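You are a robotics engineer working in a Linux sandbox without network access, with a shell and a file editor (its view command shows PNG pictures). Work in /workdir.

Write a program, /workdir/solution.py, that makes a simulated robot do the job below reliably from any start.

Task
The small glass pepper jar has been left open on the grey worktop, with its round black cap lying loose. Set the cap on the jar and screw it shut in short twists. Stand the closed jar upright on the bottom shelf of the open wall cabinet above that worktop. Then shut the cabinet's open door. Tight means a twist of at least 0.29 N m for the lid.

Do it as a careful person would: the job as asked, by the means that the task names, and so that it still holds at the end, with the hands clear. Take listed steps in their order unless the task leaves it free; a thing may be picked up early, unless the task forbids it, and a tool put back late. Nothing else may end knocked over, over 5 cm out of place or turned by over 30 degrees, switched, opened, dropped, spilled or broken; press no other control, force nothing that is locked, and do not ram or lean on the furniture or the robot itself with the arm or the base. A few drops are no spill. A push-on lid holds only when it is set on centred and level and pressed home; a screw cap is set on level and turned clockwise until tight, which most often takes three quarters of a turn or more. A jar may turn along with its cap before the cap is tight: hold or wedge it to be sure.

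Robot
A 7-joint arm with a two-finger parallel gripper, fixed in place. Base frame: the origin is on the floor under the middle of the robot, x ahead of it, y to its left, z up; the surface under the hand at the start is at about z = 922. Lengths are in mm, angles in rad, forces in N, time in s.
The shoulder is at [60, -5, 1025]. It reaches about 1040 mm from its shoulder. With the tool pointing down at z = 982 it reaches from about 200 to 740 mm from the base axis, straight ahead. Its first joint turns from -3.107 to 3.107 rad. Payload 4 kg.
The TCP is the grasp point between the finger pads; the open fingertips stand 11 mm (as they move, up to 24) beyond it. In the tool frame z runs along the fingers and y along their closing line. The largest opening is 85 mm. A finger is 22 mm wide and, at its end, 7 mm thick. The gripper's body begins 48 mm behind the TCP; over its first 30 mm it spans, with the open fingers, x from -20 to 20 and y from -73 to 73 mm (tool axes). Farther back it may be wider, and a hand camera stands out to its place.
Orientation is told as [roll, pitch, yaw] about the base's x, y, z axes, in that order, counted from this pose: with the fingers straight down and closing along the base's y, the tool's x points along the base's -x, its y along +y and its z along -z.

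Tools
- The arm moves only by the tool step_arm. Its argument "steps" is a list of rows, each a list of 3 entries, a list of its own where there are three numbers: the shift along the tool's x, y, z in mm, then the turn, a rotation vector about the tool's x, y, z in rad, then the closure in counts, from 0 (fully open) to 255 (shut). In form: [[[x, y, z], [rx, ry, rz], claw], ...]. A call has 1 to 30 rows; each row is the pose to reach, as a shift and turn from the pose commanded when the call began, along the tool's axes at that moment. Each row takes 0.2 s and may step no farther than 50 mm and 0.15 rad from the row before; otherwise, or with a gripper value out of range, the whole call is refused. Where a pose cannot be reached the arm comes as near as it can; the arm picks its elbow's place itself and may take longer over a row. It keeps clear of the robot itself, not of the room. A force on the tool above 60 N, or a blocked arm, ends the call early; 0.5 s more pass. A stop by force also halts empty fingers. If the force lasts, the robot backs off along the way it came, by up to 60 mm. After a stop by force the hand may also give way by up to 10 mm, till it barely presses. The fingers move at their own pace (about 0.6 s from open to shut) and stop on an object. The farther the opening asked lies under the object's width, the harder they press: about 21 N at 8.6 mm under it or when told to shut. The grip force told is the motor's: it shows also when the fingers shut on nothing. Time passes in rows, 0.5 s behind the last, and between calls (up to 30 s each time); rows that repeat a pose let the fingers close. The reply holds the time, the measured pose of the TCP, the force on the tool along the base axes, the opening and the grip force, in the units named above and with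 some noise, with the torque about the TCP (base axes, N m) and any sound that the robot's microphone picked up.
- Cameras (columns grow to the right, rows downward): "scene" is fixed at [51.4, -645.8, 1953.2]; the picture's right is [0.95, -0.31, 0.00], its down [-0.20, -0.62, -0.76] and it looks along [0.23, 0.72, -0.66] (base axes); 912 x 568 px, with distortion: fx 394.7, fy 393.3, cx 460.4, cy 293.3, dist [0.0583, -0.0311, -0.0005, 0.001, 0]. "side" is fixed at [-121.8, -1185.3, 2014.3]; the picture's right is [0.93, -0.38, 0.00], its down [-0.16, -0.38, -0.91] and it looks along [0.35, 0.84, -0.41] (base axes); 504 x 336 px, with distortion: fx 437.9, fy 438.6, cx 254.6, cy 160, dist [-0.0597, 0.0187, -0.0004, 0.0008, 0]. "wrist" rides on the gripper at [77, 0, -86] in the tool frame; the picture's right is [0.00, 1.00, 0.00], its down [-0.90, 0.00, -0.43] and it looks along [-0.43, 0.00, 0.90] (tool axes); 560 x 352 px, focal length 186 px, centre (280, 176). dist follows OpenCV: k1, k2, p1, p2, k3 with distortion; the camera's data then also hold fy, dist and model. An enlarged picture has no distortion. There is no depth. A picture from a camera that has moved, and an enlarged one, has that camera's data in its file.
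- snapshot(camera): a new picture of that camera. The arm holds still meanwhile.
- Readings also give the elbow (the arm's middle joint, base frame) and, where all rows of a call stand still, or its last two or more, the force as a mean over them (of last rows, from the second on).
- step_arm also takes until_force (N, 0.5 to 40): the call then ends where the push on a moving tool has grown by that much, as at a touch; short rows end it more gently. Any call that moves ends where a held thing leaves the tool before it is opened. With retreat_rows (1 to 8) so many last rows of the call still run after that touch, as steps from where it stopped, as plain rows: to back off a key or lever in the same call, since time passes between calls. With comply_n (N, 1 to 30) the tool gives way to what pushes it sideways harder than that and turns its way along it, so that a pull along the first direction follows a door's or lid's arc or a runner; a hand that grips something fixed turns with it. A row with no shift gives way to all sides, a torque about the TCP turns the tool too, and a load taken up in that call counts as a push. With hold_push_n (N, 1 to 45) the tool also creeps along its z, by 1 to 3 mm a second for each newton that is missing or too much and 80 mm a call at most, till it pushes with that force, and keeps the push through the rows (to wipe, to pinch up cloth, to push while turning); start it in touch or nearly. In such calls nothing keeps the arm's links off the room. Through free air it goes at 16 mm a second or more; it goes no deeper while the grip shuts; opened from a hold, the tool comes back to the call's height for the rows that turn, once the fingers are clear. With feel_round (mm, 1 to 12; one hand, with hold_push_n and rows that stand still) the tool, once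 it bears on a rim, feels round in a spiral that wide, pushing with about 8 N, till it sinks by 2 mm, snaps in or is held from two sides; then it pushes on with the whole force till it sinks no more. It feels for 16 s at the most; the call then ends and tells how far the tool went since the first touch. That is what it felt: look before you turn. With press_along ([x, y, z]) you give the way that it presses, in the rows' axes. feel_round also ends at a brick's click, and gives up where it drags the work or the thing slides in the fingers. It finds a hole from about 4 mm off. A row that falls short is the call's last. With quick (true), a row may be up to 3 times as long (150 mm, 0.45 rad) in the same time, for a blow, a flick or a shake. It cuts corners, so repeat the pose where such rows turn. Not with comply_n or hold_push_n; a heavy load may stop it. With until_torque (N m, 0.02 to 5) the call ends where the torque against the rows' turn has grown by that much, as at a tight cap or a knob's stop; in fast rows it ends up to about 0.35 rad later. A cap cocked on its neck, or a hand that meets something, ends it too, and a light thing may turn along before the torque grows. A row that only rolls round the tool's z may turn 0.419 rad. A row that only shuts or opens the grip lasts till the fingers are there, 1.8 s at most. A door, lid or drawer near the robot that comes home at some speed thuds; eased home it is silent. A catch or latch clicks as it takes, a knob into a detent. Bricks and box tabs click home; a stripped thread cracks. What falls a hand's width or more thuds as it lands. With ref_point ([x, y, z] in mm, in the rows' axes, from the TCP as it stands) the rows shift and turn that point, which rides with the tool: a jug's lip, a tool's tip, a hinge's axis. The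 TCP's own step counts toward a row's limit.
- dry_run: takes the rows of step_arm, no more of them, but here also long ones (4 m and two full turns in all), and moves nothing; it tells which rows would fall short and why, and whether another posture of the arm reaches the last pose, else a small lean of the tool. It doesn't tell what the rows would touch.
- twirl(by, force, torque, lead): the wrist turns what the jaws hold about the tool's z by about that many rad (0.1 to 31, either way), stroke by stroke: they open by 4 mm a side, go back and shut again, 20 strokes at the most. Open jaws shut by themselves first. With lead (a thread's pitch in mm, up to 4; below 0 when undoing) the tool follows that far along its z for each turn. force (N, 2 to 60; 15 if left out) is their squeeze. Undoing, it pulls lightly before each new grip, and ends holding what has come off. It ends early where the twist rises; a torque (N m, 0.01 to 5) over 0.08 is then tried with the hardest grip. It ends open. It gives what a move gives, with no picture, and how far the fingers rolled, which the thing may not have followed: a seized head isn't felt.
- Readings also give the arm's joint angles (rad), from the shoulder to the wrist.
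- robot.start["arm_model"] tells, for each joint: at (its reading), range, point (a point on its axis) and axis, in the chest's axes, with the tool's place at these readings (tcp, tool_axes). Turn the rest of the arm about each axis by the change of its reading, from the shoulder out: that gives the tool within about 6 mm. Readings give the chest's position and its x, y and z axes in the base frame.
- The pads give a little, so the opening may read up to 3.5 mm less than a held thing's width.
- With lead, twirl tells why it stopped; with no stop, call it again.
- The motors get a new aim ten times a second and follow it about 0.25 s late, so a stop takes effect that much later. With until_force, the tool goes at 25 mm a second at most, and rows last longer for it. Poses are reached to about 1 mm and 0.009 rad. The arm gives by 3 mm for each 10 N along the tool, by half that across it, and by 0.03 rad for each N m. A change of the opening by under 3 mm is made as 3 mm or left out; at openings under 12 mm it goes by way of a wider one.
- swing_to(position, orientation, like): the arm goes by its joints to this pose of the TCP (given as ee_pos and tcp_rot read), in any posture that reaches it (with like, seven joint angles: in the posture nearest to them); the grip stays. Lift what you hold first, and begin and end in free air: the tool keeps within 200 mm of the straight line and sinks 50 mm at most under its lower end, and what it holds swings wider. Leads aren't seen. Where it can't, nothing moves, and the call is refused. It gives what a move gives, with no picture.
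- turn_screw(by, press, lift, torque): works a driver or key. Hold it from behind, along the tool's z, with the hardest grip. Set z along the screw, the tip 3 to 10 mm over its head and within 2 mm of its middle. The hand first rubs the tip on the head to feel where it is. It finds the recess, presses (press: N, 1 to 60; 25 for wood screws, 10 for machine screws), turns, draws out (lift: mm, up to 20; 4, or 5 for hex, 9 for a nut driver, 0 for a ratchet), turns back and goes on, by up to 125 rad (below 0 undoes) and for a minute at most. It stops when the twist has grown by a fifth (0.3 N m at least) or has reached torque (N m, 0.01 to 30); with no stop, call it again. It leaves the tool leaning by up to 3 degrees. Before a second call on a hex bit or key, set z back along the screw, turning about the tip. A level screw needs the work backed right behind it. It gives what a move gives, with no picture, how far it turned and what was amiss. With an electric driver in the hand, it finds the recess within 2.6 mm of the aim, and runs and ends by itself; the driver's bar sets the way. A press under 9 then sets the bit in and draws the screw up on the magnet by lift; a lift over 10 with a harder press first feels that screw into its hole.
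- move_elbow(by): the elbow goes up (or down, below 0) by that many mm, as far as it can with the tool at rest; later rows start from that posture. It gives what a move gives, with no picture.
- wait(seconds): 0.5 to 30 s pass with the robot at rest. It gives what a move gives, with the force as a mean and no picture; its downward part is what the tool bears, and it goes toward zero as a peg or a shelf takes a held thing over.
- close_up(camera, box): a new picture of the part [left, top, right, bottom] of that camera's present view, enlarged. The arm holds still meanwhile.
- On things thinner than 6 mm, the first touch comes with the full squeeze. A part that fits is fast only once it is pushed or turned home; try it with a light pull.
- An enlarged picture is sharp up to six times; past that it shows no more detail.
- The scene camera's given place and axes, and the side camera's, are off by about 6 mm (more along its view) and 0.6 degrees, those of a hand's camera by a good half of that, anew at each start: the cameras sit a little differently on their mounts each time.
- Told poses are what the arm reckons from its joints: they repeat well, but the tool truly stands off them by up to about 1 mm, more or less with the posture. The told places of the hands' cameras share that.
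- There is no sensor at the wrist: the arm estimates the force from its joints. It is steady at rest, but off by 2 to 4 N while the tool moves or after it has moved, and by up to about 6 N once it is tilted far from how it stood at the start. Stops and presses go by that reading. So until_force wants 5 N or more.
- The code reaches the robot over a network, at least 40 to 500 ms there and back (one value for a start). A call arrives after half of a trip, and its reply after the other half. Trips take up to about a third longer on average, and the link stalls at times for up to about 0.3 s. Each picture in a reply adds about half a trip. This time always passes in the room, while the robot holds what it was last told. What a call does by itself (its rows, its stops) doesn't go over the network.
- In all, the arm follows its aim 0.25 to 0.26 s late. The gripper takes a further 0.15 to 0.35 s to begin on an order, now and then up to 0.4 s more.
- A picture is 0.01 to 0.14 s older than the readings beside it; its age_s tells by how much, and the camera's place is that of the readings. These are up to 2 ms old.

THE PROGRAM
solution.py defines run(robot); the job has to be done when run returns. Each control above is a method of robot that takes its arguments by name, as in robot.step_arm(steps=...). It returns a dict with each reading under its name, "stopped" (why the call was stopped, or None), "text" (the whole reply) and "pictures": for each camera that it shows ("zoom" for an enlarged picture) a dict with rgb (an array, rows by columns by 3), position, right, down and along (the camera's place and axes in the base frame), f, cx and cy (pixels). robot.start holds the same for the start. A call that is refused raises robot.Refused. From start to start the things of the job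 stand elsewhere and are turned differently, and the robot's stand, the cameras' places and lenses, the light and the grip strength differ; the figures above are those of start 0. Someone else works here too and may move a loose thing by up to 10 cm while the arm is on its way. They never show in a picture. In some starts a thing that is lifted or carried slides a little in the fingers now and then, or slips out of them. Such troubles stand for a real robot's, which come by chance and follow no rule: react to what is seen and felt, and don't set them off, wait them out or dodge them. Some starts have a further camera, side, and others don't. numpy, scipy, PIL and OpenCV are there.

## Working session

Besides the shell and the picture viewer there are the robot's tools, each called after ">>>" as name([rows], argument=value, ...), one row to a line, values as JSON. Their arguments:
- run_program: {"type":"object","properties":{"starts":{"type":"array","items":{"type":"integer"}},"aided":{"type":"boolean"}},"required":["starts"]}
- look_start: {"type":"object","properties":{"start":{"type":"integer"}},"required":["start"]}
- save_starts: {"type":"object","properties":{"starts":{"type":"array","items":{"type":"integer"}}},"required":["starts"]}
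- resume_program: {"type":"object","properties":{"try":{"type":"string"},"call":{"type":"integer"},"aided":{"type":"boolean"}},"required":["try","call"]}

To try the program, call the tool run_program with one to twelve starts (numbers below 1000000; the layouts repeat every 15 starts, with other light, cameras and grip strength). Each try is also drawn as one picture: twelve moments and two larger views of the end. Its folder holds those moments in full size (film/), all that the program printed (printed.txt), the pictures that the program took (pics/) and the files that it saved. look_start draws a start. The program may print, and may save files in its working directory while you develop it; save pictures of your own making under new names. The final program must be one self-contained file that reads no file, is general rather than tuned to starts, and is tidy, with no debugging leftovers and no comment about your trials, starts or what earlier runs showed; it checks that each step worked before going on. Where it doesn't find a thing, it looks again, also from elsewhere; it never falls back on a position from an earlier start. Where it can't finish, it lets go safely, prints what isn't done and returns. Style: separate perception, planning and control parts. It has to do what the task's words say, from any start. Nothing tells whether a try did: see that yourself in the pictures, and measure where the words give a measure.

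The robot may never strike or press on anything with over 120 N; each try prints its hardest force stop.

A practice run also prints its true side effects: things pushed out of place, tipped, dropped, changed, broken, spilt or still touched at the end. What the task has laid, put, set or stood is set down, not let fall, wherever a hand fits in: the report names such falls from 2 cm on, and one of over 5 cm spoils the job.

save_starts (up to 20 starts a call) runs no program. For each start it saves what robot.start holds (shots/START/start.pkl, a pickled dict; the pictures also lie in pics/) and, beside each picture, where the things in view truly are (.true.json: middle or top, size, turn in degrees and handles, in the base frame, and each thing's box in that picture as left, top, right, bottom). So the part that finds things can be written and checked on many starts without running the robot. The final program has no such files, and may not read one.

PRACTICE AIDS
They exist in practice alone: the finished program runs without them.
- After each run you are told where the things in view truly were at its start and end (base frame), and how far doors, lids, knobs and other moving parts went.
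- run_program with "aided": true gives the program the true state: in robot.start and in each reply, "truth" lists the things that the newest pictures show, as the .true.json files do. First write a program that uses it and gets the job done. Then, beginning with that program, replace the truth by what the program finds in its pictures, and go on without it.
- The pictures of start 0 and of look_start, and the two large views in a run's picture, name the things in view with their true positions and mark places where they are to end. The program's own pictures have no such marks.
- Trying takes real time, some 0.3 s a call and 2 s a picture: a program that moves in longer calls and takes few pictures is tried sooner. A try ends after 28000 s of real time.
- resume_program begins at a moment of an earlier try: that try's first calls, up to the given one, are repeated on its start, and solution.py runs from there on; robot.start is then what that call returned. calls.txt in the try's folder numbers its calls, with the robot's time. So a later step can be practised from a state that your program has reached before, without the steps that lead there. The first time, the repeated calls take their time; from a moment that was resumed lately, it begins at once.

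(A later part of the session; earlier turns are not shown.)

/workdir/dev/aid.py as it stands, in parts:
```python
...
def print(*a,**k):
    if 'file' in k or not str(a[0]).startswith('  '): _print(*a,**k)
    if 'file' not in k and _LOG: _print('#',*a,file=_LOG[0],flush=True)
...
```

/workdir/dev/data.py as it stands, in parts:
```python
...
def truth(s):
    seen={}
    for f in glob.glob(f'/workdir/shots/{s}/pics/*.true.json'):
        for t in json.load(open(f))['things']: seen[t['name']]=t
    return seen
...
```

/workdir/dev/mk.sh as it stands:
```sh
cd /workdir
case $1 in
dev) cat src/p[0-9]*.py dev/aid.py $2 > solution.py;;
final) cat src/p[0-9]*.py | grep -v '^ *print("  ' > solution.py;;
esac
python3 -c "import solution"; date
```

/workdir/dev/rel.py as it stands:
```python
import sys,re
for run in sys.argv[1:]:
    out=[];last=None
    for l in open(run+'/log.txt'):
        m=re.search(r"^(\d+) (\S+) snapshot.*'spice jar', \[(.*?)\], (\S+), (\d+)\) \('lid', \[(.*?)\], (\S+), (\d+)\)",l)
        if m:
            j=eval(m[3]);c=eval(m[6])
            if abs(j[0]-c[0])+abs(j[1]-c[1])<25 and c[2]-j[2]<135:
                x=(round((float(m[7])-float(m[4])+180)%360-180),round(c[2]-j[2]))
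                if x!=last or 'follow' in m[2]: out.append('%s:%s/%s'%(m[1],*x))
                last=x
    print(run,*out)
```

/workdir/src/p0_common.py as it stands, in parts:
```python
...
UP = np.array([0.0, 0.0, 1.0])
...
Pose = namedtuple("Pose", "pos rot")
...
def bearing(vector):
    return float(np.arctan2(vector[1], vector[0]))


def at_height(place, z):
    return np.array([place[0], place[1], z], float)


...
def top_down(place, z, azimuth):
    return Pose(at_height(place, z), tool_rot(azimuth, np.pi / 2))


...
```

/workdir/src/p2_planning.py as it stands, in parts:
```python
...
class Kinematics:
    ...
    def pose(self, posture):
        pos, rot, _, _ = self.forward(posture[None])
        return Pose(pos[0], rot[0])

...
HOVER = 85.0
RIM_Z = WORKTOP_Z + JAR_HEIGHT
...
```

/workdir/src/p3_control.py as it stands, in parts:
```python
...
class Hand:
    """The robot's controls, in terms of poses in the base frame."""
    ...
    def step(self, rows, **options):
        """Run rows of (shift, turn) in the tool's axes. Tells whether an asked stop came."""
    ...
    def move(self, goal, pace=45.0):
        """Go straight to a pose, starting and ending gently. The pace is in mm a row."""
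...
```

View /workdir/runs/034_start300/film.png

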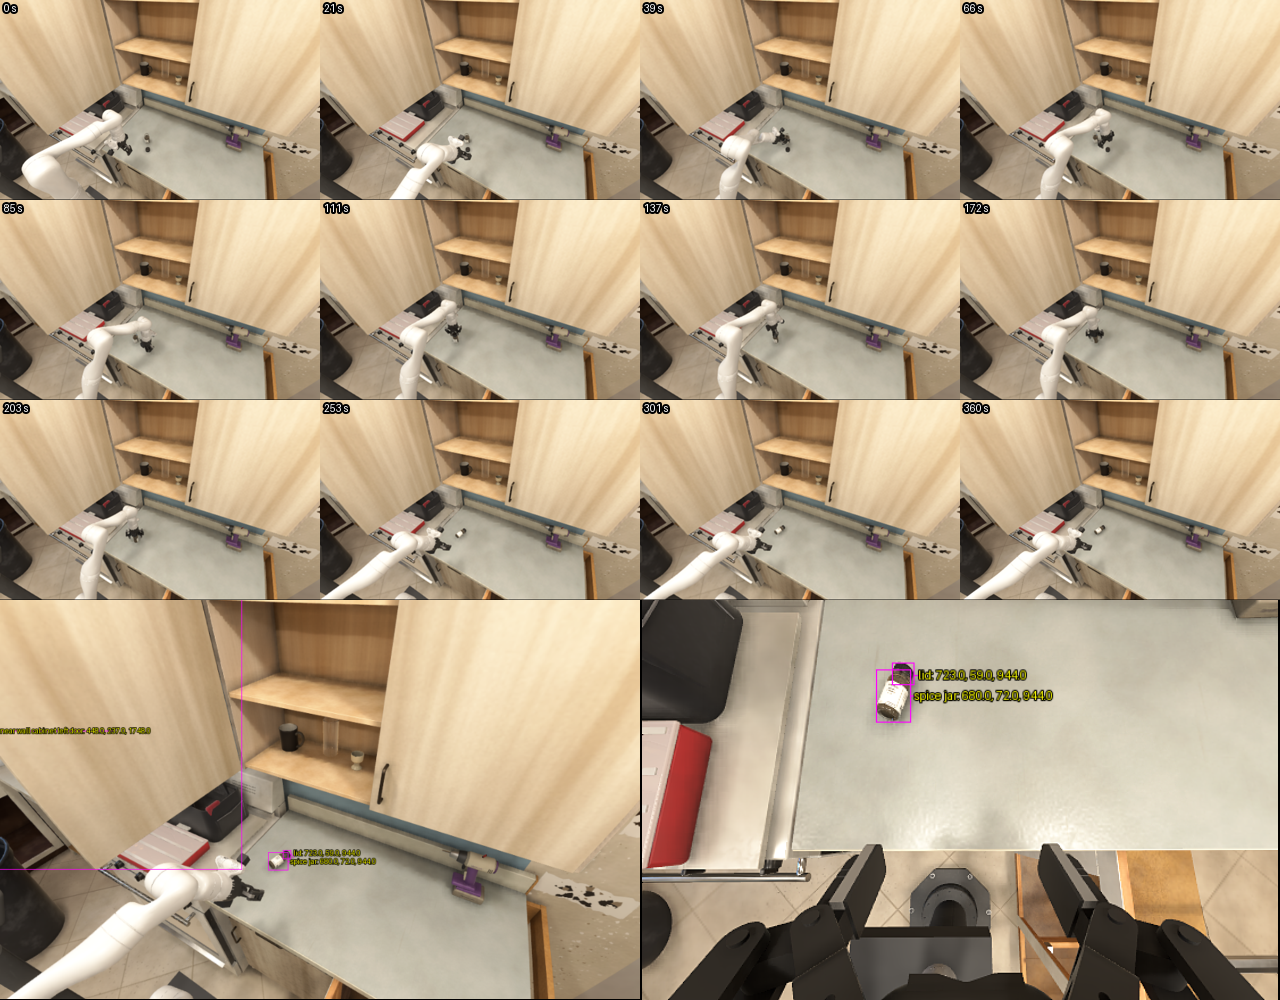

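```bash
cd /workdir && python3 dev/rel.py runs/034_start3*; grep -n 'tighten' runs/034_start300/log.txt | cut -c1-150 | sed 's/tighten_cap\///' | awk '{ $1=""; print}' | cut -c1-135
```

```text
runs/034_start300 47:-170/120 78:-56/45 106:-65/45 124:-65/45
runs/034_start310 49:-134/119 80:-19/45 108:-30/45 132:-30/45 148:-30/45 160:-29/45
runs/034_start311 45:148/119 77:-92/45 105:-105/45 123:-106/45 151:-106/45 172:-105/45 174:-105/45 180:-106/45
runs/034_start312 46:-85/119 77:29/45 105:19/45 123:19/45 151:19/45 169:19/45 197:18/45 215:19/45 243:18/45 266:18/45 272:19/45
runs/034_start313 50:-47/120 81:69/45 109:58/45 129:57/45 131:57/45 143:58/45
runs/034_start314 48:-167/119 79:-51/45 107:-62/45 125:-62/45 153:-62/45 171:-62/45 199:-63/45 217:-62/45 245:-63/45 268:-63/45
 press_palm/move t 155.8 p [572.6, 35.9, 1107.0] F [-0.7, 0.3, -0.1] M [-0.37, -0.19, 0.02] w 84.8 0.1 q [ 0. 0.5 -0.14 1. 0.
 press_palm/move t 158.9 p [574.0, 35.3, 1001.9] F [0.0, 0.2, 0.2] M [-0.16, -0.08, -0.09] w 84.8 0.0 q [ 0.01 0.53 -0.1 1.29 0.
 press_palm/feel t 161.7 p [574.8, 35.8, 977.4] F [-0.6, -0.2, 2.6] M [-0.18, -0.16, 0.08] w 84.8 0.1 q [ 0.01 0.55 -0.1 1.34 0.
 press_palm/palm_twist t 162.7 p [574.9, 36.0, 977.3] F [-0.6, 1.7, 7.1] M [-0.38, 0.03, -0.04] w 84.8 0.0 q [ 0. 0.55 -0.11 1.3
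 press_palm/palm_twist t 163.7 p [575.1, 35.8, 977.2] F [-1.6, 1.4, 11.7] M [-0.38, 0.09, -0.13] w 84.8 0.1 q [ 0.01 0.55 -0.1 1.
 press_palm/palm_twist t 164.7 p [575.2, 35.9, 977.1] F [-1.4, 0.4, 16.0] M [-0.34, 0.09, -0.1] w 84.8 0.0 q [ 0.01 0.54 -0.1 1.3
 press_palm/palm_twist t 165.7 p [575.3, 36.1, 976.9] F [-3.8, 0.2, 22.6] M [-0.42, -0.18, 0.1] w 84.8 0.0 q [ 0. 0.55 -0.1 1.3
 press_palm/palm_twist t 166.7 p [575.3, 36.0, 976.9] F [-3.8, 0.1, 27.4] M [-0.26, -0.23, -0.03] w 84.8 0.2 q [ 0.01 0.55 -0.1 1
 press_palm/palm_twist t 167.7 p [575.6, 36.1, 977.0] F [-4.3, 0.1, 30.8] M [-0.29, -0.34, -0.05] w 84.8 0.1 q [ 0.01 0.55 -0.1 1
 press_palm/palm_twist t 168.7 p [576.0, 36.1, 977.0] F [-6.3, 0.3, 36.9] M [-0.3, -0.18, -0.08] w 84.8 0.1 q [ 0.01 0.55 -0.1 1.
 press_palm/palm_twist t 169.7 p [575.5, 36.1, 976.9] F [-6.4, -1.0, 41.5] M [-0.47, -0.2, -0.22] w 84.8 0.1 q [ 0.01 0.55 -0.1 1
 press_palm/palm_twist t 170.7 p [575.8, 36.1, 976.8] F [-7.6, -1.3, 46.9] M [-0.4, -0.29, -0.23] w 84.8 0.1 q [ 0.01 0.55 -0.1 1
 next_step/palm_twist t 171.7 p [575.6, 36.2, 976.7] F [-6.5, 0.1, 49.3] M [-0.22, -0.09, 0.0] w 84.8 0.0 q [ 0.01 0.55 -0.09 1.34
 next_step/palm_twist t 172.7 p [576.0, 36.7, 976.7] F [-5.7, 0.9, 52.6] M [-0.41, -0.04, 0.01] w 84.8 0.0 q [ 0.03 0.55 -0.07 1.3
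 next_step/palm_twist t 173.7 p [576.0, 37.5, 976.8] F [-4.6, -0.3, 52.7] M [0.06, 0.05, 0.08] w 84.8 0.1 q [ 0.04 0.55 -0.05 1.34
 next_step/palm_twist t 174.7 p [576.2, 37.7, 976.7] F [-4.9, -0.8, 54.2] M [-0.07, -0.3, 0.16] w 84.8 0.1 q [ 0.06 0.55 -0.03 1.3
 next_step/palm_twist t 175.7 p [576.8, 37.9, 976.7] F [-2.4, 0.6, 54.1] M [-0.07, -0.11, 0.14] w 84.8 0.0 q [ 0.07 0.55 -0.01 1.3
 next_step/palm_twist t 176.7 p [576.9, 38.1, 976.7] F [-4.3, 1.1, 56.1] M [-0.07, -0.14, 0.18] w 84.8 0.1 q [ 0.08 0.55 0.01 1.3
 next_step/palm_twist t 177.7 p [577.3, 38.1, 976.7] F [0.4, 0.6, 53.5] M [-0.21, 0.02, 0.3] w 84.8 0.0 q [ 0.09 0.55 0.03 1.33 -
 next_step/palm_twist t 178.7 p [577.6, 38.2, 976.5] F [0.3, 0.3, 56.3] M [-0.07, -0.08, 0.2] w 84.8 0.1 q [ 0.1 0.55 0.05 1.33
 next_step/palm_twist t 179.7 p [577.6, 38.1, 976.5] F [2.0, 1.2, 53.1] M [-0.14, 0.08, 0.19] w 84.8 0.0 q [ 0.11 0.56 0.07 1.33
 next_step/palm_twist t 180.7 p [578.0, 37.9, 976.5] F [0.9, 0.3, 54.9] M [-0.1, 0.12, 0.28] w 84.8 0.0 q [ 0.12 0.55 0.09 1.33
 next_step/palm_twist t 181.7 p [578.2, 37.7, 976.7] F [2.9, 0.4, 55.0] M [-0.24, 0.26, 0.2] w 84.8 0.0 q [ 0.14 0.55 0.11 1.33
 next_step/lift_palm t 183.7 p [572.4, 36.5, 993.7] F [1.1, 0.2, -1.0] M [-0.21, -0.08, -0.2] w 84.8 0.0 q [ 0.13 0.56 0.12 1.26
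 lift_palm/move t 185.3 p [573.9, 34.9, 1107.6] F [0.1, -0.4, -0.5] M [-0.2, -0.06, -0.23] w 84.8 0.1 q [ 0.12 0.54 0.12 0.93 -0
 press_palm/move t 188.1 p [574.2, 35.9, 1107.2] F [0.4, 1.2, 0.8] M [-0.48, -0.09, 0.03] w 84.8 0.0 q [ 0.03 0.5 -0.07 1. 0.
 press_palm/move t 191.2 p [577.5, 38.4, 1001.6] F [0.2, -0.4, 1.7] M [-0.14, -0.12, -0.09] w 84.8 0.0 q [ 0.03 0.54 -0.07 1.28
 press_palm/feel t 194.0 p [577.2, 37.6, 977.3] F [-0.4, 0.5, 1.9] M [-0.32, -0.22, -0.1] w 84.8 0.0 q [ 0.03 0.55 -0.07 1.33 0.
 press_palm/palm_twist t 195.0 p [577.4, 37.7, 977.2] F [-1.7, 0.4, 7.4] M [-0.27, -0.18, -0.12] w 84.8 0.1 q [ 0.03 0.55 -0.07 1
 press_palm/palm_twist t 196.0 p [577.6, 38.2, 977.4] F [-2.1, -0.1, 12.2] M [-0.17, -0.09, -0.11] w 84.8 0.1 q [ 0.03 0.55 -0.07
 press_palm/palm_twist t 197.0 p [577.3, 38.0, 977.3] F [-3.1, 0.2, 16.6] M [-0.18, -0.1, -0.11] w 84.8 0.0 q [ 0.03 0.55 -0.07 1
 press_palm/palm_twist t 198.0 p [577.5, 38.0, 977.2] F [-3.4, -0.7, 22.2] M [-0.11, 0.0, -0.05] w 84.8 0.0 q [ 0.03 0.55 -0.07 1
 press_palm/palm_twist t 199.0 p [577.9, 38.4, 977.2] F [-4.1, -0.9, 26.3] M [-0.18, 0.02, -0.14] w 84.8 0.1 q [ 0.03 0.55 -0.07
 press_palm/palm_twist t 200.0 p [577.6, 38.0, 977.0] F [-4.9, -1.4, 32.6] M [0.05, -0.07, -0.1] w 84.8 0.1 q [ 0.03 0.55 -0.07 1
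 press_palm/palm_twist t 201.0 p [577.9, 38.3, 977.0] F [-6.4, 0.1, 36.6] M [-0.26, -0.15, 0.0] w 84.8 0.0 q [ 0.03 0.56 -0.07 1.
 press_palm/palm_twist t 202.0 p [578.0, 38.2, 976.9] F [-6.1, -0.5, 40.4] M [-0.09, -0.14, 0.05] w 84.8 0.2 q [ 0.03 0.55 -0.07
 press_palm/palm_twist t 203.0 p [578.2, 38.3, 976.9] F [-6.9, -0.3, 46.5] M [-0.06, -0.09, 0.04] w 84.8 0.0 q [ 0.02 0.55 -0.07
 next_step/tighten_cap t 207.4 p [578.2, 40.1, 976.8] F [-6.2, 1.9, 46.7] M [-0.09, -0.08, 0.1] w 84.8 0.0 q [ 0.05 0.55 -0.03 1.34 0.0
 next_step/lift_palm t 209.4 p [576.1, 38.5, 999.4] F [1.0, 0.0, 0.0] M [-0.28, 0.17, -0.12] w 84.8 0.1 q [ 0.07 0.56 -0.02 1.25
 lift_palm/move t 211.1 p [577.3, 38.1, 1107.5] F [0.3, 0.4, -0.6] M [-0.34, 0.14, -0.06] w 84.8 0.0 q [ 0.07 0.54 -0.02 0.94 0.
 press_palm/move t 212.2 p [577.7, 38.4, 1107.6] F [1.2, -0.1, -0.4] M [-0.13, 0.2, -0.24] w 84.8 0.1 q [ 0.04 0.51 -0.06 0.98 0
 press_palm/move t 215.4 p [578.4, 39.9, 1002.7] F [1.1, -0.7, 1.5] M [-0.08, -0.01, -0.03] w 84.8 0.1 q [ 0.04 0.54 -0.07 1.27
 press_palm/feel t 218.3 p [578.9, 40.0, 977.7] F [0.2, -0.5, 1.5] M [-0.19, -0.08, -0.12] w 84.8 0.1 q [ 0.04 0.56 -0.07 1.32 0
 press_palm/palm_twist t 219.3 p [578.9, 40.0, 977.6] F [1.6, -0.3, 6.4] M [-0.09, 0.11, -0.09] w 84.8 0.1 q [ 0.04 0.55 -0.07 1.
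 press_palm/palm_twist t 220.3 p [579.2, 40.0, 977.5] F [0.7, -0.1, 11.0] M [-0.05, 0.04, 0.08] w 84.8 0.0 q [ 0.04 0.55 -0.07 1.
 press_palm/palm_twist t 221.3 p [579.3, 40.2, 977.3] F [-1.7, 0.0, 15.7] M [-0.26, -0.08, 0.04] w 84.8 0.0 q [ 0.03 0.55 -0.07 1
 press_palm/palm_twist t 222.3 p [579.3, 40.1, 977.2] F [-1.4, 0.1, 21.0] M [0.03, 0.08, 0.07] w 84.8 0.1 q [ 0.04 0.56 -0.07 1.3
 press_palm/palm_twist t 223.3 p [579.3, 40.0, 977.2] F [-3.5, -0.3, 26.3] M [-0.09, -0.04, 0.03] w 84.8 0.2 q [ 0.04 0.56 -0.07
 press_palm/palm_twist t 224.3 p [579.8, 40.0, 976.8] F [-3.7, -1.3, 31.7] M [-0.09, -0.03, 0.1] w 84.8 0.1 q [ 0.04 0.56 -0.07 1
 press_palm/palm_twist t 225.3 p [579.8, 40.3, 976.7] F [-3.3, -0.4, 35.6] M [-0.21, 0.18, 0.11] w 84.8 0.1 q [ 0.03 0.56 -0.07 1
 press_palm/palm_twist t 226.3 p [579.9, 40.1, 976.6] F [-5.1, -1.0, 40.5] M [-0.12, 0.02, 0.16] w 84.8 0.1 q [ 0.04 0.56 -0.07 1
 press_palm/palm_twist t 227.3 p [579.9, 40.1, 976.6] F [-7.0, -0.3, 47.3] M [-0.16, -0.19, -0.05] w 84.8 0.1 q [ 0.04 0.56 -0.07
 next_step/palm_twist t 228.3 p [580.4, 41.0, 976.7] F [-6.5, 0.0, 48.7] M [-0.14, -0.48, 0.14] w 84.8 0.0 q [ 0.04 0.56 -0.05 1.
 next_step/palm_twist t 229.3 p [581.0, 41.2, 976.6] F [-5.8, 0.7, 52.3] M [-0.38, -0.17, 0.07] w 84.8 0.0 q [ 0.06 0.56 -0.03 1.
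 next_step/palm_twist t 230.3 p [581.4, 41.7, 976.6] F [-2.1, 2.0, 53.6] M [-0.21, 0.02, 0.11] w 84.8 0.1 q [ 0.07 0.56 -0.01 1.3
 next_step/palm_twist t 231.3 p [581.4, 41.7, 976.6] F [-2.8, 2.2, 54.5] M [-0.31, -0.29, 0.23] w 84.8 0.1 q [ 0.08 0.57 0.01 1.
 next_step/palm_twist t 232.3 p [581.9, 42.0, 976.6] F [-1.3, 2.5, 53.7] M [-0.23, -0.16, 0.35] w 84.8 0.0 q [ 0.09 0.56 0.03 1.
 next_step/palm_twist t 233.3 p [582.5, 42.0, 976.5] F [0.3, 1.9, 53.7] M [-0.42, 0.28, 0.12] w 84.8 0.0 q [ 0.1 0.56 0.05 1.32
 next_step/palm_twist t 234.3 p [582.3, 41.7, 976.5] F [1.3, 2.0, 54.9] M [-0.29, 0.27, 0.23] w 84.8 0.1 q [ 0.12 0.57 0.07 1.31
 next_step/palm_twist t 235.3 p [582.6, 41.6, 976.5] F [-0.2, 0.7, 55.1] M [-0.29, 0.1, 0.36] w 84.8 0.1 q [ 0.13 0.56 0.09 1.31
 next_step/palm_twist t 236.3 p [582.6, 41.2, 976.6] F [1.9, 0.0, 54.3] M [-0.19, -0.06, 0.2] w 84.8 0.0 q [ 0.14 0.56 0.11 1.31
 next_step/palm_twist t 237.3 p [582.4, 40.9, 976.6] F [0.0, -0.1, 55.2] M [-0.03, -0.02, 0.37] w 84.8 0.1 q [ 0.15 0.56 0.13 1.
 next_step/palm_twist t 238.3 p [582.6, 40.8, 976.6] F [0.3, -0.3, 53.9] M [-0.09, -0.05, 0.24] w 84.8 0.1 q [ 0.16 0.56 0.15 1.
 next_step/lift_palm t 240.3 p [577.7, 40.4, 993.4] F [-0.3, 0.1, -0.8] M [-0.13, -0.07, 0.08] w 84.8 0.0 q [ 0.16 0.57 0.15 1.2
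 lift_palm/move t 242.1 p [578.3, 39.7, 1107.0] F [0.9, 0.3, -0.2] M [-0.5, 0.01, -0.09] w 84.8 0.1 q [ 0.15 0.55 0.16 0.92 -0.0
 press_palm/move t 244.9 p [578.1, 39.7, 1106.5] F [0.6, -0.4, 0.6] M [-0.15, 0.11, -0.02] w 84.8 0.0 q [ 0.06 0.51 -0.03 0.98 0
```

```bash
cd /workdir && sed -n '138,152p' runs/034_start300/calls.txt | cut -c1-200; grep -n -E '^(14[3-9]|15[0-9]|16[0-9]|17[0-9]) ' runs/034_start300/log.txt | cut -c1-200; cat dev/y2.py | head -40
```

```text
138 228.3 s step_arm
139 229.3 s step_arm
140 230.3 s step_arm
141 231.3 s step_arm
142 232.3 s step_arm
143 233.3 s step_arm
144 234.3 s step_arm
145 235.3 s step_arm
146 236.3 s step_arm
147 237.3 s step_arm
148 238.3 s step_arm
149 240.3 s step_arm
150 242.1 s step_arm
151 244.9 s step_arm
152 245.2 s snapshot
174:143 next_step/tighten_cap/palm_twist t 233.3 p [582.5, 42.0, 976.5] F [0.3, 1.9, 53.7] M [-0.42, 0.28, 0.12] w 84.8 0.0 q [ 0.1   0.56  0.05  1.32 -0.03  1.26  0.05]  
175:144 next_step/tighten_cap/palm_twist t 234.3 p [582.3, 41.7, 976.5] F [1.3, 2.0, 54.9] M [-0.29, 0.27, 0.23] w 84.8 0.1 q [ 0.12  0.57  0.07  1.31 -0.04  1.27 -0.02]  
176:145 next_step/tighten_cap/palm_twist t 235.3 p [582.6, 41.6, 976.5] F [-0.2, 0.7, 55.1] M [-0.29, 0.1, 0.36] w 84.8 0.1 q [ 0.13  0.56  0.09  1.31 -0.05  1.27 -0.09]  
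177:146 next_step/tighten_cap/palm_twist t 236.3 p [582.6, 41.2, 976.6] F [1.9, 0.0, 54.3] M [-0.19, -0.06, 0.2] w 84.8 0.0 q [ 0.14  0.56  0.11  1.31 -0.06  1.27 -0.16]  
178:147 next_step/tighten_cap/palm_twist t 237.3 p [582.4, 40.9, 976.6] F [0.0, -0.1, 55.2] M [-0.03, -0.02, 0.37] w 84.8 0.1 q [ 0.15  0.56  0.13  1.31 -0.07  1.27 -0.23]  
179:148 next_step/tighten_cap/palm_twist t 238.3 p [582.6, 40.8, 976.6] F [0.3, -0.3, 53.9] M [-0.09, -0.05, 0.24] w 84.8 0.1 q [ 0.16  0.56  0.15  1.32 -0.08  1.26 -0.31]  
180:149 next_step/tighten_cap/lift_palm t 240.3 p [577.7, 40.4, 993.4] F [-0.3, 0.1, -0.8] M [-0.13, -0.07, 0.08] w 84.8 0.0 q [ 0.16  0.57  0.15  1.25 -0.08  1.37 -0.33]  
181:150 tighten_cap/lift_palm/move t 242.1 p [578.3, 39.7, 1107.0] F [0.9, 0.3, -0.2] M [-0.5, 0.01, -0.09] w 84.8 0.1 q [ 0.15  0.55  0.16  0.92 -0.08  1.72 -0.33]  
182:151 tighten_cap/press_palm/move t 244.9 p [578.1, 39.7, 1106.5] F [0.6, -0.4, 0.6] M [-0.15, 0.11, -0.02] w 84.8 0.0 q [ 0.06  0.51 -0.03  0.98  0.02  1.65  0.48]  
183:152 follow_jar/look/look snapshot wrist ('spice jar', [654.0, 41.0, 944.0], 74.0, 90) ('lid', [697.0, 29.0, 944.0], -106.0, 90) 90.0
187:153 next_step/withdraw/grip t 247.2 p [578.1, 39.9, 1106.6] F [0.7, -0.3, 0.6] M [-0.16, 0.13, -0.02] w 84.8 0.0 q [ 0.06  0.51 -0.03  0.98  0.01  1.65  0.48]  mean force: [0.59, -0.2, 0.6]
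188:154 swing/swing_part/swing t 250.5 p [384.9, -178.9, 1199.1] F [0.8, -0.4, 1.2] M [0.14, 0.08, 0.02] w 84.8 0.1 q [ 0.29 -0.36  0.76  1.74 -0.05  1.12  0.52] want [ 0.3  -0.37  0.75  1.74 -0.04  1
189:155 survey/look/look snapshot wrist ('spice jar', [654.0, 41.0, 944.0], 74.0, 90) 90.0
190:156 next_step/survey/move t 252.8 p [384.0, -48.4, 1200.3] F [1.7, -1.0, -1.3] M [0.05, 0.08, -0.12] w 84.8 0.0 q [ 0.14 -0.42  0.23  1.84  0.04  1.09  0.1 ]  
191:157 survey/look/look snapshot wrist ('spice jar', [654.0, 41.0, 944.0], 74.0, 90) ('lid', [697.0, 29.0, 944.0], -106.0, 90) 90.0
194:158 swing/swing_part/swing t 259.2 p [545.8, -19.1, 1196.2] F [-0.5, -0.7, -0.1] M [0.02, -0.17, 0.01] w 84.8 0.1 q [ 0.13  0.19  0.24  1.22 -0.08  1.43 -0.12] want [ 0.14  0.19  0.25  1.22 -0.08 
195:159 swing/swing_part/swing t 261.8 p [669.4, 36.2, 1069.6] F [-0.4, 0.4, 1.2] M [-0.26, 0.02, 0.04] w 84.8 0.0 q [ 0.13  0.8   0.24  0.58 -0.17  1.77 -0.34] want [ 0.14  0.8   0.28  0.59 -0.2   1.
196:160 stand_jar_up/look/look snapshot wrist ('spice jar', [654.0, 41.0, 944.0], 74.0, 90) ('lid', [697.0, 29.0, 944.0], -106.0, 90) 90.0
198:161 next_step/stand_jar_up/move t 264.9 p [672.9, 35.7, 998.1] F [0.8, -0.6, 0.9] M [-0.23, 0.16, -0.16] w 84.8 0.0 q [ 0.14  0.8   0.22  0.81 -0.15  1.55 -0.24]  
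199:162 next_step/stand_jar_up/move t 266.7 p [673.0, 36.2, 949.2] F [0.8, -0.3, 0.2] M [-0.09, 0.01, -0.01] w 84.8 0.1 q [ 0.15  0.81  0.21  0.95 -0.15  1.39 -0.23]  
200:163 stand_jar_up/grasp/grip t 269.1 p [673.0, 36.1, 949.1] F [0.6, -0.2, 0.3] M [-0.08, 0.0, 0.0] w 42.0 39.3 q [ 0.15  0.81  0.21  0.95 -0.15  1.39 -0.23]  mean force: [0.73, -0.27, 0.38]
201:164 stand_jar_up/carry/move t 271.0 p [673.1, 35.3, 1070.2] F [0.6, 0.5, 0.1] M [-0.44, 0.08, -0.02] w 0.0 28.0 q [ 0.11  0.81  0.21  0.55 -0.16  1.78 -0.26]  stopped in row 6: the held thing left
203:165 next_step/withdraw/grip t 273.0 p [673.1, 35.5, 1070.5] F [0.8, 0.3, 0.1] M [-0.33, 0.14, -0.05] w 85.2 0.0 q [ 0.11  0.81  0.21  0.55 -0.16  1.78 -0.26]  mean force: [0.81, 0.39, 0.17]
204:166 next_step/withdraw/move t 274.8 p [671.4, 35.0, 1121.5] F [0.4, 0.0, -0.2] M [-0.26, -0.24, -0.11] w 85.2 0.1 q [ 0.06  0.92  0.02  0.15 -0.01  2.06 -0.32]  out of reach, approached as far as 
205:167 next_step/withdraw/move t 275.8 p [670.3, 35.5, 1124.7] F [0.7, 0.0, -0.3] M [-0.11, 0.07, -0.13] w 85.2 0.1 q [ 0.06  0.9   0.02  0.17 -0.02  2.05 -0.32]  out of reach, approached as far as t
206:168 swing/swing_part/swing t 280.6 p [579.7, -18.0, 1159.4] F [0.7, -0.4, 0.1] M [-0.32, 0.2, -0.09] w 85.2 0.0 q [ 0.16  0.4   0.27  1.02 -0.03  1.58 -0.18] want [ 0.17  0.4   0.28  1.01 -0.04  1
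207:169 swing/swing_part/swing t 283.6 p [388.4, -181.3, 1199.8] F [0.5, -0.9, 0.9] M [-0.08, 0.25, 0.19] w 85.2 0.0 q [ 0.36 -0.38  0.79  1.74  0.01  1.11  0.46] want [ 0.38 -0.39  0.79  1.74  0.02  
208:170 survey/look/look snapshot wrist ('spice jar', [680.0, 72.0, 944.0], -107.0, 90) 90.0
209:171 next_step/survey/move t 285.9 p [388.7, -51.5, 1199.8] F [0.0, -1.2, 0.5] M [0.14, 0.09, 0.29] w 85.2 0.0 q [ 0.21 -0.41  0.27  1.84  0.08  1.08  0.05]  
210:172 survey/look/look snapshot wrist ('spice jar', [680.0, 72.0, 944.0], -107.0, 90) ('lid', [723.0, 59.0, 944.0], -107.0, 90) 90.0
214:173 next_step/withdraw/grip t 291.0 p [388.9, -51.5, 1200.0] F [0.1, -1.1, 0.5] M [0.13, 0.1, 0.29] w 85.2 0.2 q [ 0.21 -0.41  0.27  1.84  0.08  1.08  0.05]  mean force: [0.09, -1.1, 0.51]
215:174 swing/swing_part/swing t 293.3 p [386.1, -182.8, 1200.7] F [1.6, 0.1, 0.6] M [-0.29, 0.34, -0.02] w 85.2 0.1 q [ 0.34 -0.38  0.79  1.73 -0.02  1.12  0.5 ] want [ 0.34 -0.38  0.78  1.74 -0.01  
216:175 survey/look/look snapshot wrist ('spice jar', [680.0, 72.0, 944.0], -107.0, 90) 90.0
217:176 next_step/survey/move t 295.6 p [385.6, -52.7, 1199.2] F [-0.6, -1.3, -0.5] M [0.03, -0.15, 0.15] w 85.2 0.0 q [ 0.18 -0.42  0.26  1.85  0.06  1.08  0.08]  
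218:177 survey/look/look snapshot wrist ('spice jar', [680.0, 72.0, 944.0], -107.0, 90) ('lid', [723.0, 59.0, 944.0], -107.0, 90) 90.0
222:178 next_step/withdraw/grip t 300.8 p [385.8, -52.7, 1199.4] F [-0.6, -1.1, -0.5] M [0.02, -0.16, 0.13] w 85.2 0.1 q [ 0.18 -0.42  0.27  1.84  0.06  1.08  0.09]  mean force: [-0.54, -1.17, -0.5]
223:179 swing/swing_part/swing t 303.2 p [386.6, -182.4, 1200.4] F [-0.2, 0.1, -1.6] M [0.08, -0.16, -0.13] w 85.2 0.0 q [ 0.38 -0.39  0.8   1.74  0.02  1.12  0.46] want [ 0.38 -0.39  0.79  1.74  0.02
def _run(robot):
    h=Hand(robot)
    def tr():
        robot.snapshot(camera='wrist'); j=robot.truth['spice jar']; return j['centre'],j['tilt']
    h.grip(OPEN); print(tr()); robot.wait(seconds=2); print(tr())
    h.move(shifted(h.pose,-75*h.pose.rot[:,2]+10*UP),25); print(tr())
```

```bash
cd /workdir && cat > dev/y3.py <<'E'
def _run(robot):
    h=Hand(robot)
    def tr(n):
        robot.snapshot(camera='wrist'); j=robot.truth.get('spice jar'); print(n,h.pose.pos,h.force,j and (j['centre'],j['tilt']))
    h.step([([0, 0, -9.0 * k], np.zeros(3)) for k in range(1, 7)])
    tr('lift'); robot.snapshot(camera='scene')
    h.move(Pose(at_height([578.1,39.8], RIM_Z + HOVER), h.pose.rot)); tr('up')
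E
bash dev/mk.sh dev dev/y3.py
```

```text
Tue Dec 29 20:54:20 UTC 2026
```

>>> resume_program(try="runs/034_start300", call=148, aided=true)

```text
start 300: the program ran to its end; ended at 243 s after 5 calls; force stops 0; side effects: none; picture: runs/035_start300/film.png
truly, at the start (base frame, mm): spice jar middle [615.0, -54.0, 972.0], turned -155.0 degrees; near wall cabinet left door middle [448.0, 237.0, 1748.0], turned to 90.0 degrees (shut 0.0, open 100.0); lid middle [550.0, -100.0, 931.0], turned 0.0 degrees; near base cabinet drawer middle [612.0, -48.0, 772.0], slid to 0.0 (shut 0.0, open 360.0)
truly, at the end (base frame, mm): spice jar middle [581.0, 42.0, 972.0], turned 41.0 degrees; near wall cabinet left door middle [448.0, 237.0, 1748.0], turned to 90.0 degrees (shut 0.0, open 100.0); lid middle [581.0, 42.0, 1017.0], turned -24.0 degrees; near base cabinet drawer middle [612.0, -48.0, 772.0], slid to 0.0 (shut 0.0, open 360.0)
truly, parts that move: near wall cabinet left door turns from 0 (shut) to 100 (open) degrees: 90 at the start, 90 to 90 on the way, 90 at the end; near base cabinet drawer slides from 0 (shut) to 360 (open) mm: 0 at the start, 0 to 0 on the way, 0 at the end; range oven dial turns from 0 (shut) to 260 (open) degrees: 0 at the start, 0 to 0 on the way, 0 at the end
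lift [577.7  40.3 993. ] [-0.3  0.2 -0.5] ([581.0, 42.0, 972.0], 0)
up [ 577.6   39.7 1107.7] [ 1.   1.1 -0.1] ([581.0, 42.0, 972.0], 0)
```

```bash
cd /workdir && cat > dev/y3.py <<'E'
def _run(robot):
    h=Hand(robot)
    def tr(n):
        robot.snapshot(camera='wrist'); j=robot.truth.get('spice jar'); print(n,h.pose.pos,h.force,j and (j['centre'],j['tilt']))
    h.step([([0, 0, -9.0 * k], np.zeros(3)) for k in range(1, 7)])
    h.move(Pose(at_height([578.11,39.78], RIM_Z + HOVER), h.pose.rot))
    h.move(top_down([578.11,39.78], RIM_Z + HOVER, bearing(np.array([574.27-60,35.76+5]))+0.5)); tr('up')
E
bash dev/mk.sh dev dev/y3.py; ls runs/034_start300 runs/034_start300/film; ls runs/034_start300/pics | tail -40 | head -22
```

```text
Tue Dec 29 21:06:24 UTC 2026
runs/034_start300:
calls.txt
film
film.png
log.txt
pics
printed.txt
solution.py

runs/034_start300/film:
00_0s.png
01_21s.png
02_39s.png
03_66s.png
04_85s.png
05_111s.png
06_137s.png
07_172s.png
08_203s.png
09_253s.png
10_301s.png
11_360s.png
181_wrist.json
181_wrist.png
184_wrist.json
184_wrist.png
186_wrist.json
186_wrist.png
190_wrist.json
190_wrist.png
202_wrist.json
202_wrist.png
204_wrist.json
204_wrist.png
207_wrist.json
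207_wrist.png
209_wrist.json
209_wrist.png
213_wrist.json
213_wrist.png
215_wrist.json
215_wrist.png
218_wrist.json
218_wrist.png
```

>>> resume_program(try="runs/034_start300", call=148, aided=true)

```text
start 300: the program ran to its end; ended at 245 s after 4 calls; force stops 0; side effects: none; picture: runs/036_start300/film.png
truly, at the start (base frame, mm): spice jar middle [615.0, -54.0, 972.0], turned -155.0 degrees; near wall cabinet left door middle [448.0, 237.0, 1748.0], turned to 90.0 degrees (shut 0.0, open 100.0); lid middle [550.0, -100.0, 931.0], turned 0.0 degrees; near base cabinet drawer middle [612.0, -48.0, 772.0], slid to 0.0 (shut 0.0, open 360.0)
truly, at the end (base frame, mm): spice jar middle [581.0, 42.0, 972.0], turned 41.0 degrees; near wall cabinet left door middle [448.0, 237.0, 1748.0], turned to 90.0 degrees (shut 0.0, open 100.0); lid middle [581.0, 42.0, 1017.0], turned -24.0 degrees; near base cabinet drawer middle [612.0, -48.0, 772.0], slid to 0.0 (shut 0.0, open 360.0)
truly, parts that move: near wall cabinet left door turns from 0 (shut) to 100 (open) degrees: 90 at the start, 90 to 90 on the way, 90 at the end; near base cabinet drawer slides from 0 (shut) to 360 (open) mm: 0 at the start, 0 to 0 on the way, 0 at the end; range oven dial turns from 0 (shut) to 260 (open) degrees: 0 at the start, 0 to 0 on the way, 0 at the end
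up [ 578.    39.2 1107.3] [ 0.4 -0.1  0.6] ([581.0, 42.0, 972.0], 0)
```

```bash
cd /workdir && cat > dev/y3.py <<'E'
def _run(robot):
    h=Hand(robot)
    def tr(n):
        robot.snapshot(camera='wrist'); j=robot.truth.get('spice jar'); print(n,h.pose.pos,h.force,j and (j['centre'],j['tilt']))
    tr('a'); tr('b'); robot.wait(seconds=1); tr('c')
E
bash dev/mk.sh dev dev/y3.py
```

```text
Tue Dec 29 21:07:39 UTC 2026
```

>>> resume_program(try="runs/034_start300", call=150, aided=true)

```text
start 300: the program ran to its end; ended at 245 s after 4 calls; force stops 0; side effects: spice jar tipped; picture: runs/037_start300/film.png
truly, at the start (base frame, mm): spice jar middle [615.0, -54.0, 972.0], turned -155.0 degrees; near wall cabinet left door middle [448.0, 237.0, 1748.0], turned to 90.0 degrees (shut 0.0, open 100.0); lid middle [550.0, -100.0, 931.0], turned 0.0 degrees; near base cabinet drawer middle [612.0, -48.0, 772.0], slid to 0.0 (shut 0.0, open 360.0)
truly, at the end (base frame, mm): spice jar middle [654.0, 41.0, 944.0], turned 74.0 degrees; near wall cabinet left door middle [448.0, 237.0, 1748.0], turned to 90.0 degrees (shut 0.0, open 100.0); lid middle [697.0, 29.0, 944.0], turned -106.0 degrees; near base cabinet drawer middle [612.0, -48.0, 772.0], slid to 0.0 (shut 0.0, open 360.0)
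truly, parts that move: near wall cabinet left door turns from 0 (shut) to 100 (open) degrees: 90 at the start, 90 to 90 on the way, 90 at the end; near base cabinet drawer slides from 0 (shut) to 360 (open) mm: 0 at the start, 0 to 0 on the way, 0 at the end; range oven dial turns from 0 (shut) to 260 (open) degrees: 0 at the start, 0 to 0 on the way, 0 at the end
a [ 578.3   39.6 1107.1] [ 0.9  0.3 -0.2] ([654.0, 41.0, 944.0], 90)
b [ 578.3   39.6 1107.1] [ 0.9  0.3 -0.2] ([654.0, 41.0, 944.0], 90)
c [ 578.3   39.6 1107.1] [ 0.9  0.3 -0.2] ([654.0, 41.0, 944.0], 90)
```

>>> resume_program(try="runs/034_start300", call=149, aided=true)

```text
start 300: the program ran to its end; ended at 244 s after 4 calls; force stops 0; side effects: spice jar tipped; picture: runs/038_start300/film.png
truly, at the start (base frame, mm): spice jar middle [615.0, -54.0, 972.0], turned -155.0 degrees; near wall cabinet left door middle [448.0, 237.0, 1748.0], turned to 90.0 degrees (shut 0.0, open 100.0); lid middle [550.0, -100.0, 931.0], turned 0.0 degrees; near base cabinet drawer middle [612.0, -48.0, 772.0], slid to 0.0 (shut 0.0, open 360.0)
truly, at the end (base frame, mm): spice jar middle [654.0, 41.0, 944.0], turned 74.0 degrees; near wall cabinet left door middle [448.0, 237.0, 1748.0], turned to 90.0 degrees (shut 0.0, open 100.0); lid middle [697.0, 29.0, 944.0], turned -106.0 degrees; near base cabinet drawer middle [612.0, -48.0, 772.0], slid to 0.0 (shut 0.0, open 360.0); range oven dial middle [350.0, 343.0, 852.0], turned to 0.0 degrees (shut 0.0, open 260.0)
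truly, parts that move: near wall cabinet left door turns from 0 (shut) to 100 (open) degrees: 90 at the start, 90 to 90 on the way, 90 at the end; near base cabinet drawer slides from 0 (shut) to 360 (open) mm: 0 at the start, 0 to 0 on the way, 0 at the end; range oven dial turns from 0 (shut) to 260 (open) degrees: 0 at the start, 0 to 0 on the way, 0 at the end
a [577.5  40.3 993.4] [-0.3  0.1 -0.8] ([652.0, 36.0, 944.0], 90)
b [577.5  40.3 993.4] [-0.3  0.1 -0.8] ([654.0, 41.0, 944.0], 90)
c [577.5  40.3 993.4] [-0.3  0.1 -0.8] ([654.0, 41.0, 944.0], 90)
```

```bash
cd /workdir && cat > dev/y3.py <<'E'
def _run(robot):
    h=Hand(robot)
    def tr(n):
        robot.snapshot(camera='wrist'); j=robot.truth.get('spice jar'); l=robot.truth.get('lid'); print(n,h.pose.pos,h.force,h.reading['moment'],np.degrees(np.cross(h.pose.rot[:,2],-UP)),j and (j['centre'],j['tilt']), l and l['centre'])
    tr('a')
    for k in range(12):
        h.step([([0,0,-3.5],np.zeros(3))]); tr(k)
E
bash dev/mk.sh dev dev/y3.py
```

```text
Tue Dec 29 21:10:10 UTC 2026
```

>>> resume_program(try="runs/034_start300", call=148, aided=true)

```text
start 300: the program ran to its end; ended at 256 s after 25 calls; force stops 0; side effects: none; picture: runs/039_start300/film.png
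truly, at the start (base frame, mm): spice jar middle [615.0, -54.0, 972.0], turned -155.0 degrees; near wall cabinet left door middle [448.0, 237.0, 1748.0], turned to 90.0 degrees (shut 0.0, open 100.0); lid middle [550.0, -100.0, 931.0], turned 0.0 degrees; near base cabinet drawer middle [612.0, -48.0, 772.0], slid to 0.0 (shut 0.0, open 360.0)
truly, at the end (base frame, mm): spice jar middle [581.0, 42.0, 972.0], turned 42.0 degrees; near wall cabinet left door middle [448.0, 237.0, 1748.0], turned to 90.0 degrees (shut 0.0, open 100.0); lid middle [581.0, 42.0, 1017.0], turned -24.0 degrees; near base cabinet drawer middle [612.0, -48.0, 772.0], slid to 0.0 (shut 0.0, open 360.0); range oven dial middle [350.0, 343.0, 852.0], turned to 0.0 degrees (shut 0.0, open 260.0)
truly, parts that move: near wall cabinet left door turns from 0 (shut) to 100 (open) degrees: 90 at the start, 90 to 90 on the way, 90 at the end; near base cabinet drawer slides from 0 (shut) to 360 (open) mm: 0 at the start, 0 to 0 on the way, 0 at the end; range oven dial turns from 0 (shut) to 260 (open) degrees: 0 at the start, 0 to 0 on the way, 0 at the end
a [582.6  41.  976.7] [ 0.3 -0.3 53.9] [-0.09, -0.05, 0.24] [ 0.18  0.19 -0.  ] ([582.0, 42.0, 972.0], 0) [582.0, 42.0, 1017.0]
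0 [582.4  41.1 976.7] [ 0.6  0.2 50. ] [-0.11, -0.2, 0.07] [ 0.11 -0.03  0.  ] ([582.0, 42.0, 972.0], 0) [582.0, 42.0, 1017.0]
1 [582.2  41.1 976.8] [ 2.1  0.4 45.7] [-0.12, -0.1, 0.01] [ 0.11 -0.22  0.  ] ([582.0, 42.0, 972.0], 0) [582.0, 42.0, 1017.0]
2 [582.3  40.9 976.9] [ 3.8  0.7 39.7] [-0.13, -0.09, -0.01] [ 0.15 -0.47  0.  ] ([582.0, 42.0, 972.0], 0) [582.0, 42.0, 1017.0]
3 [582.1  40.9 976.9] [ 2.1  1.3 35.3] [-0.16, -0.22, 0.02] [ 0.23 -0.61  0.  ] ([582.0, 42.0, 972.0], 0) [582.0, 42.0, 1017.0]
4 [581.8  40.9 977. ] [ 4.2  1.5 29. ] [-0.21, -0.22, -0.04] [ 0.25 -0.92  0.  ] ([582.0, 42.0, 972.0], 0) [582.0, 42.0, 1017.0]
5 [581.2  41.1 977. ] [ 3.5  0.8 24.8] [-0.13, -0.23, -0.21] [ 0.18 -1.14  0.  ] ([581.0, 42.0, 972.0], 0) [581.0, 42.0, 1017.0]
6 [580.5  40.7 977.3] [ 5.2  0.8 17.8] [-0.05, 0.09, 0.11] [ 0.25 -1.46  0.  ] ([581.0, 42.0, 972.0], 0) [581.0, 42.0, 1017.0]
7 [580.1  40.8 977.6] [ 4.7  0.1 13.8] [-0.12, -0.02, 0.06] [ 0.34 -1.55  0.  ] ([581.0, 42.0, 972.0], 0) [581.0, 42.0, 1017.0]
8 [579.7  41.1 977.9] [3.3 0.4 9.4] [-0.18, -0.11, -0.15] [ 0.24 -1.88  0.  ] ([581.0, 42.0, 972.0], 1) [580.0, 42.0, 1017.0]
9 [578.1  40.8 978.3] [2.8 0.3 5.9] [-0.22, 0.18, -0.17] [ 0.4  -2.11  0.  ] ([580.0, 42.0, 972.0], 1) [579.0, 42.0, 1017.0]
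10 [577.5  40.4 978.9] [2.7 0.7 2.5] [-0.49, 0.39, 0.06] [ 0.37 -2.4   0.  ] ([580.0, 42.0, 972.0], 1) [579.0, 42.0, 1017.0]
11 [577.3  40.2 980.8] [1.3 1.  0.3] [-0.37, 0.18, -0.24] [ 0.45 -2.55  0.  ] ([581.0, 42.0, 972.0], 0) [581.0, 42.0, 1017.0]
```

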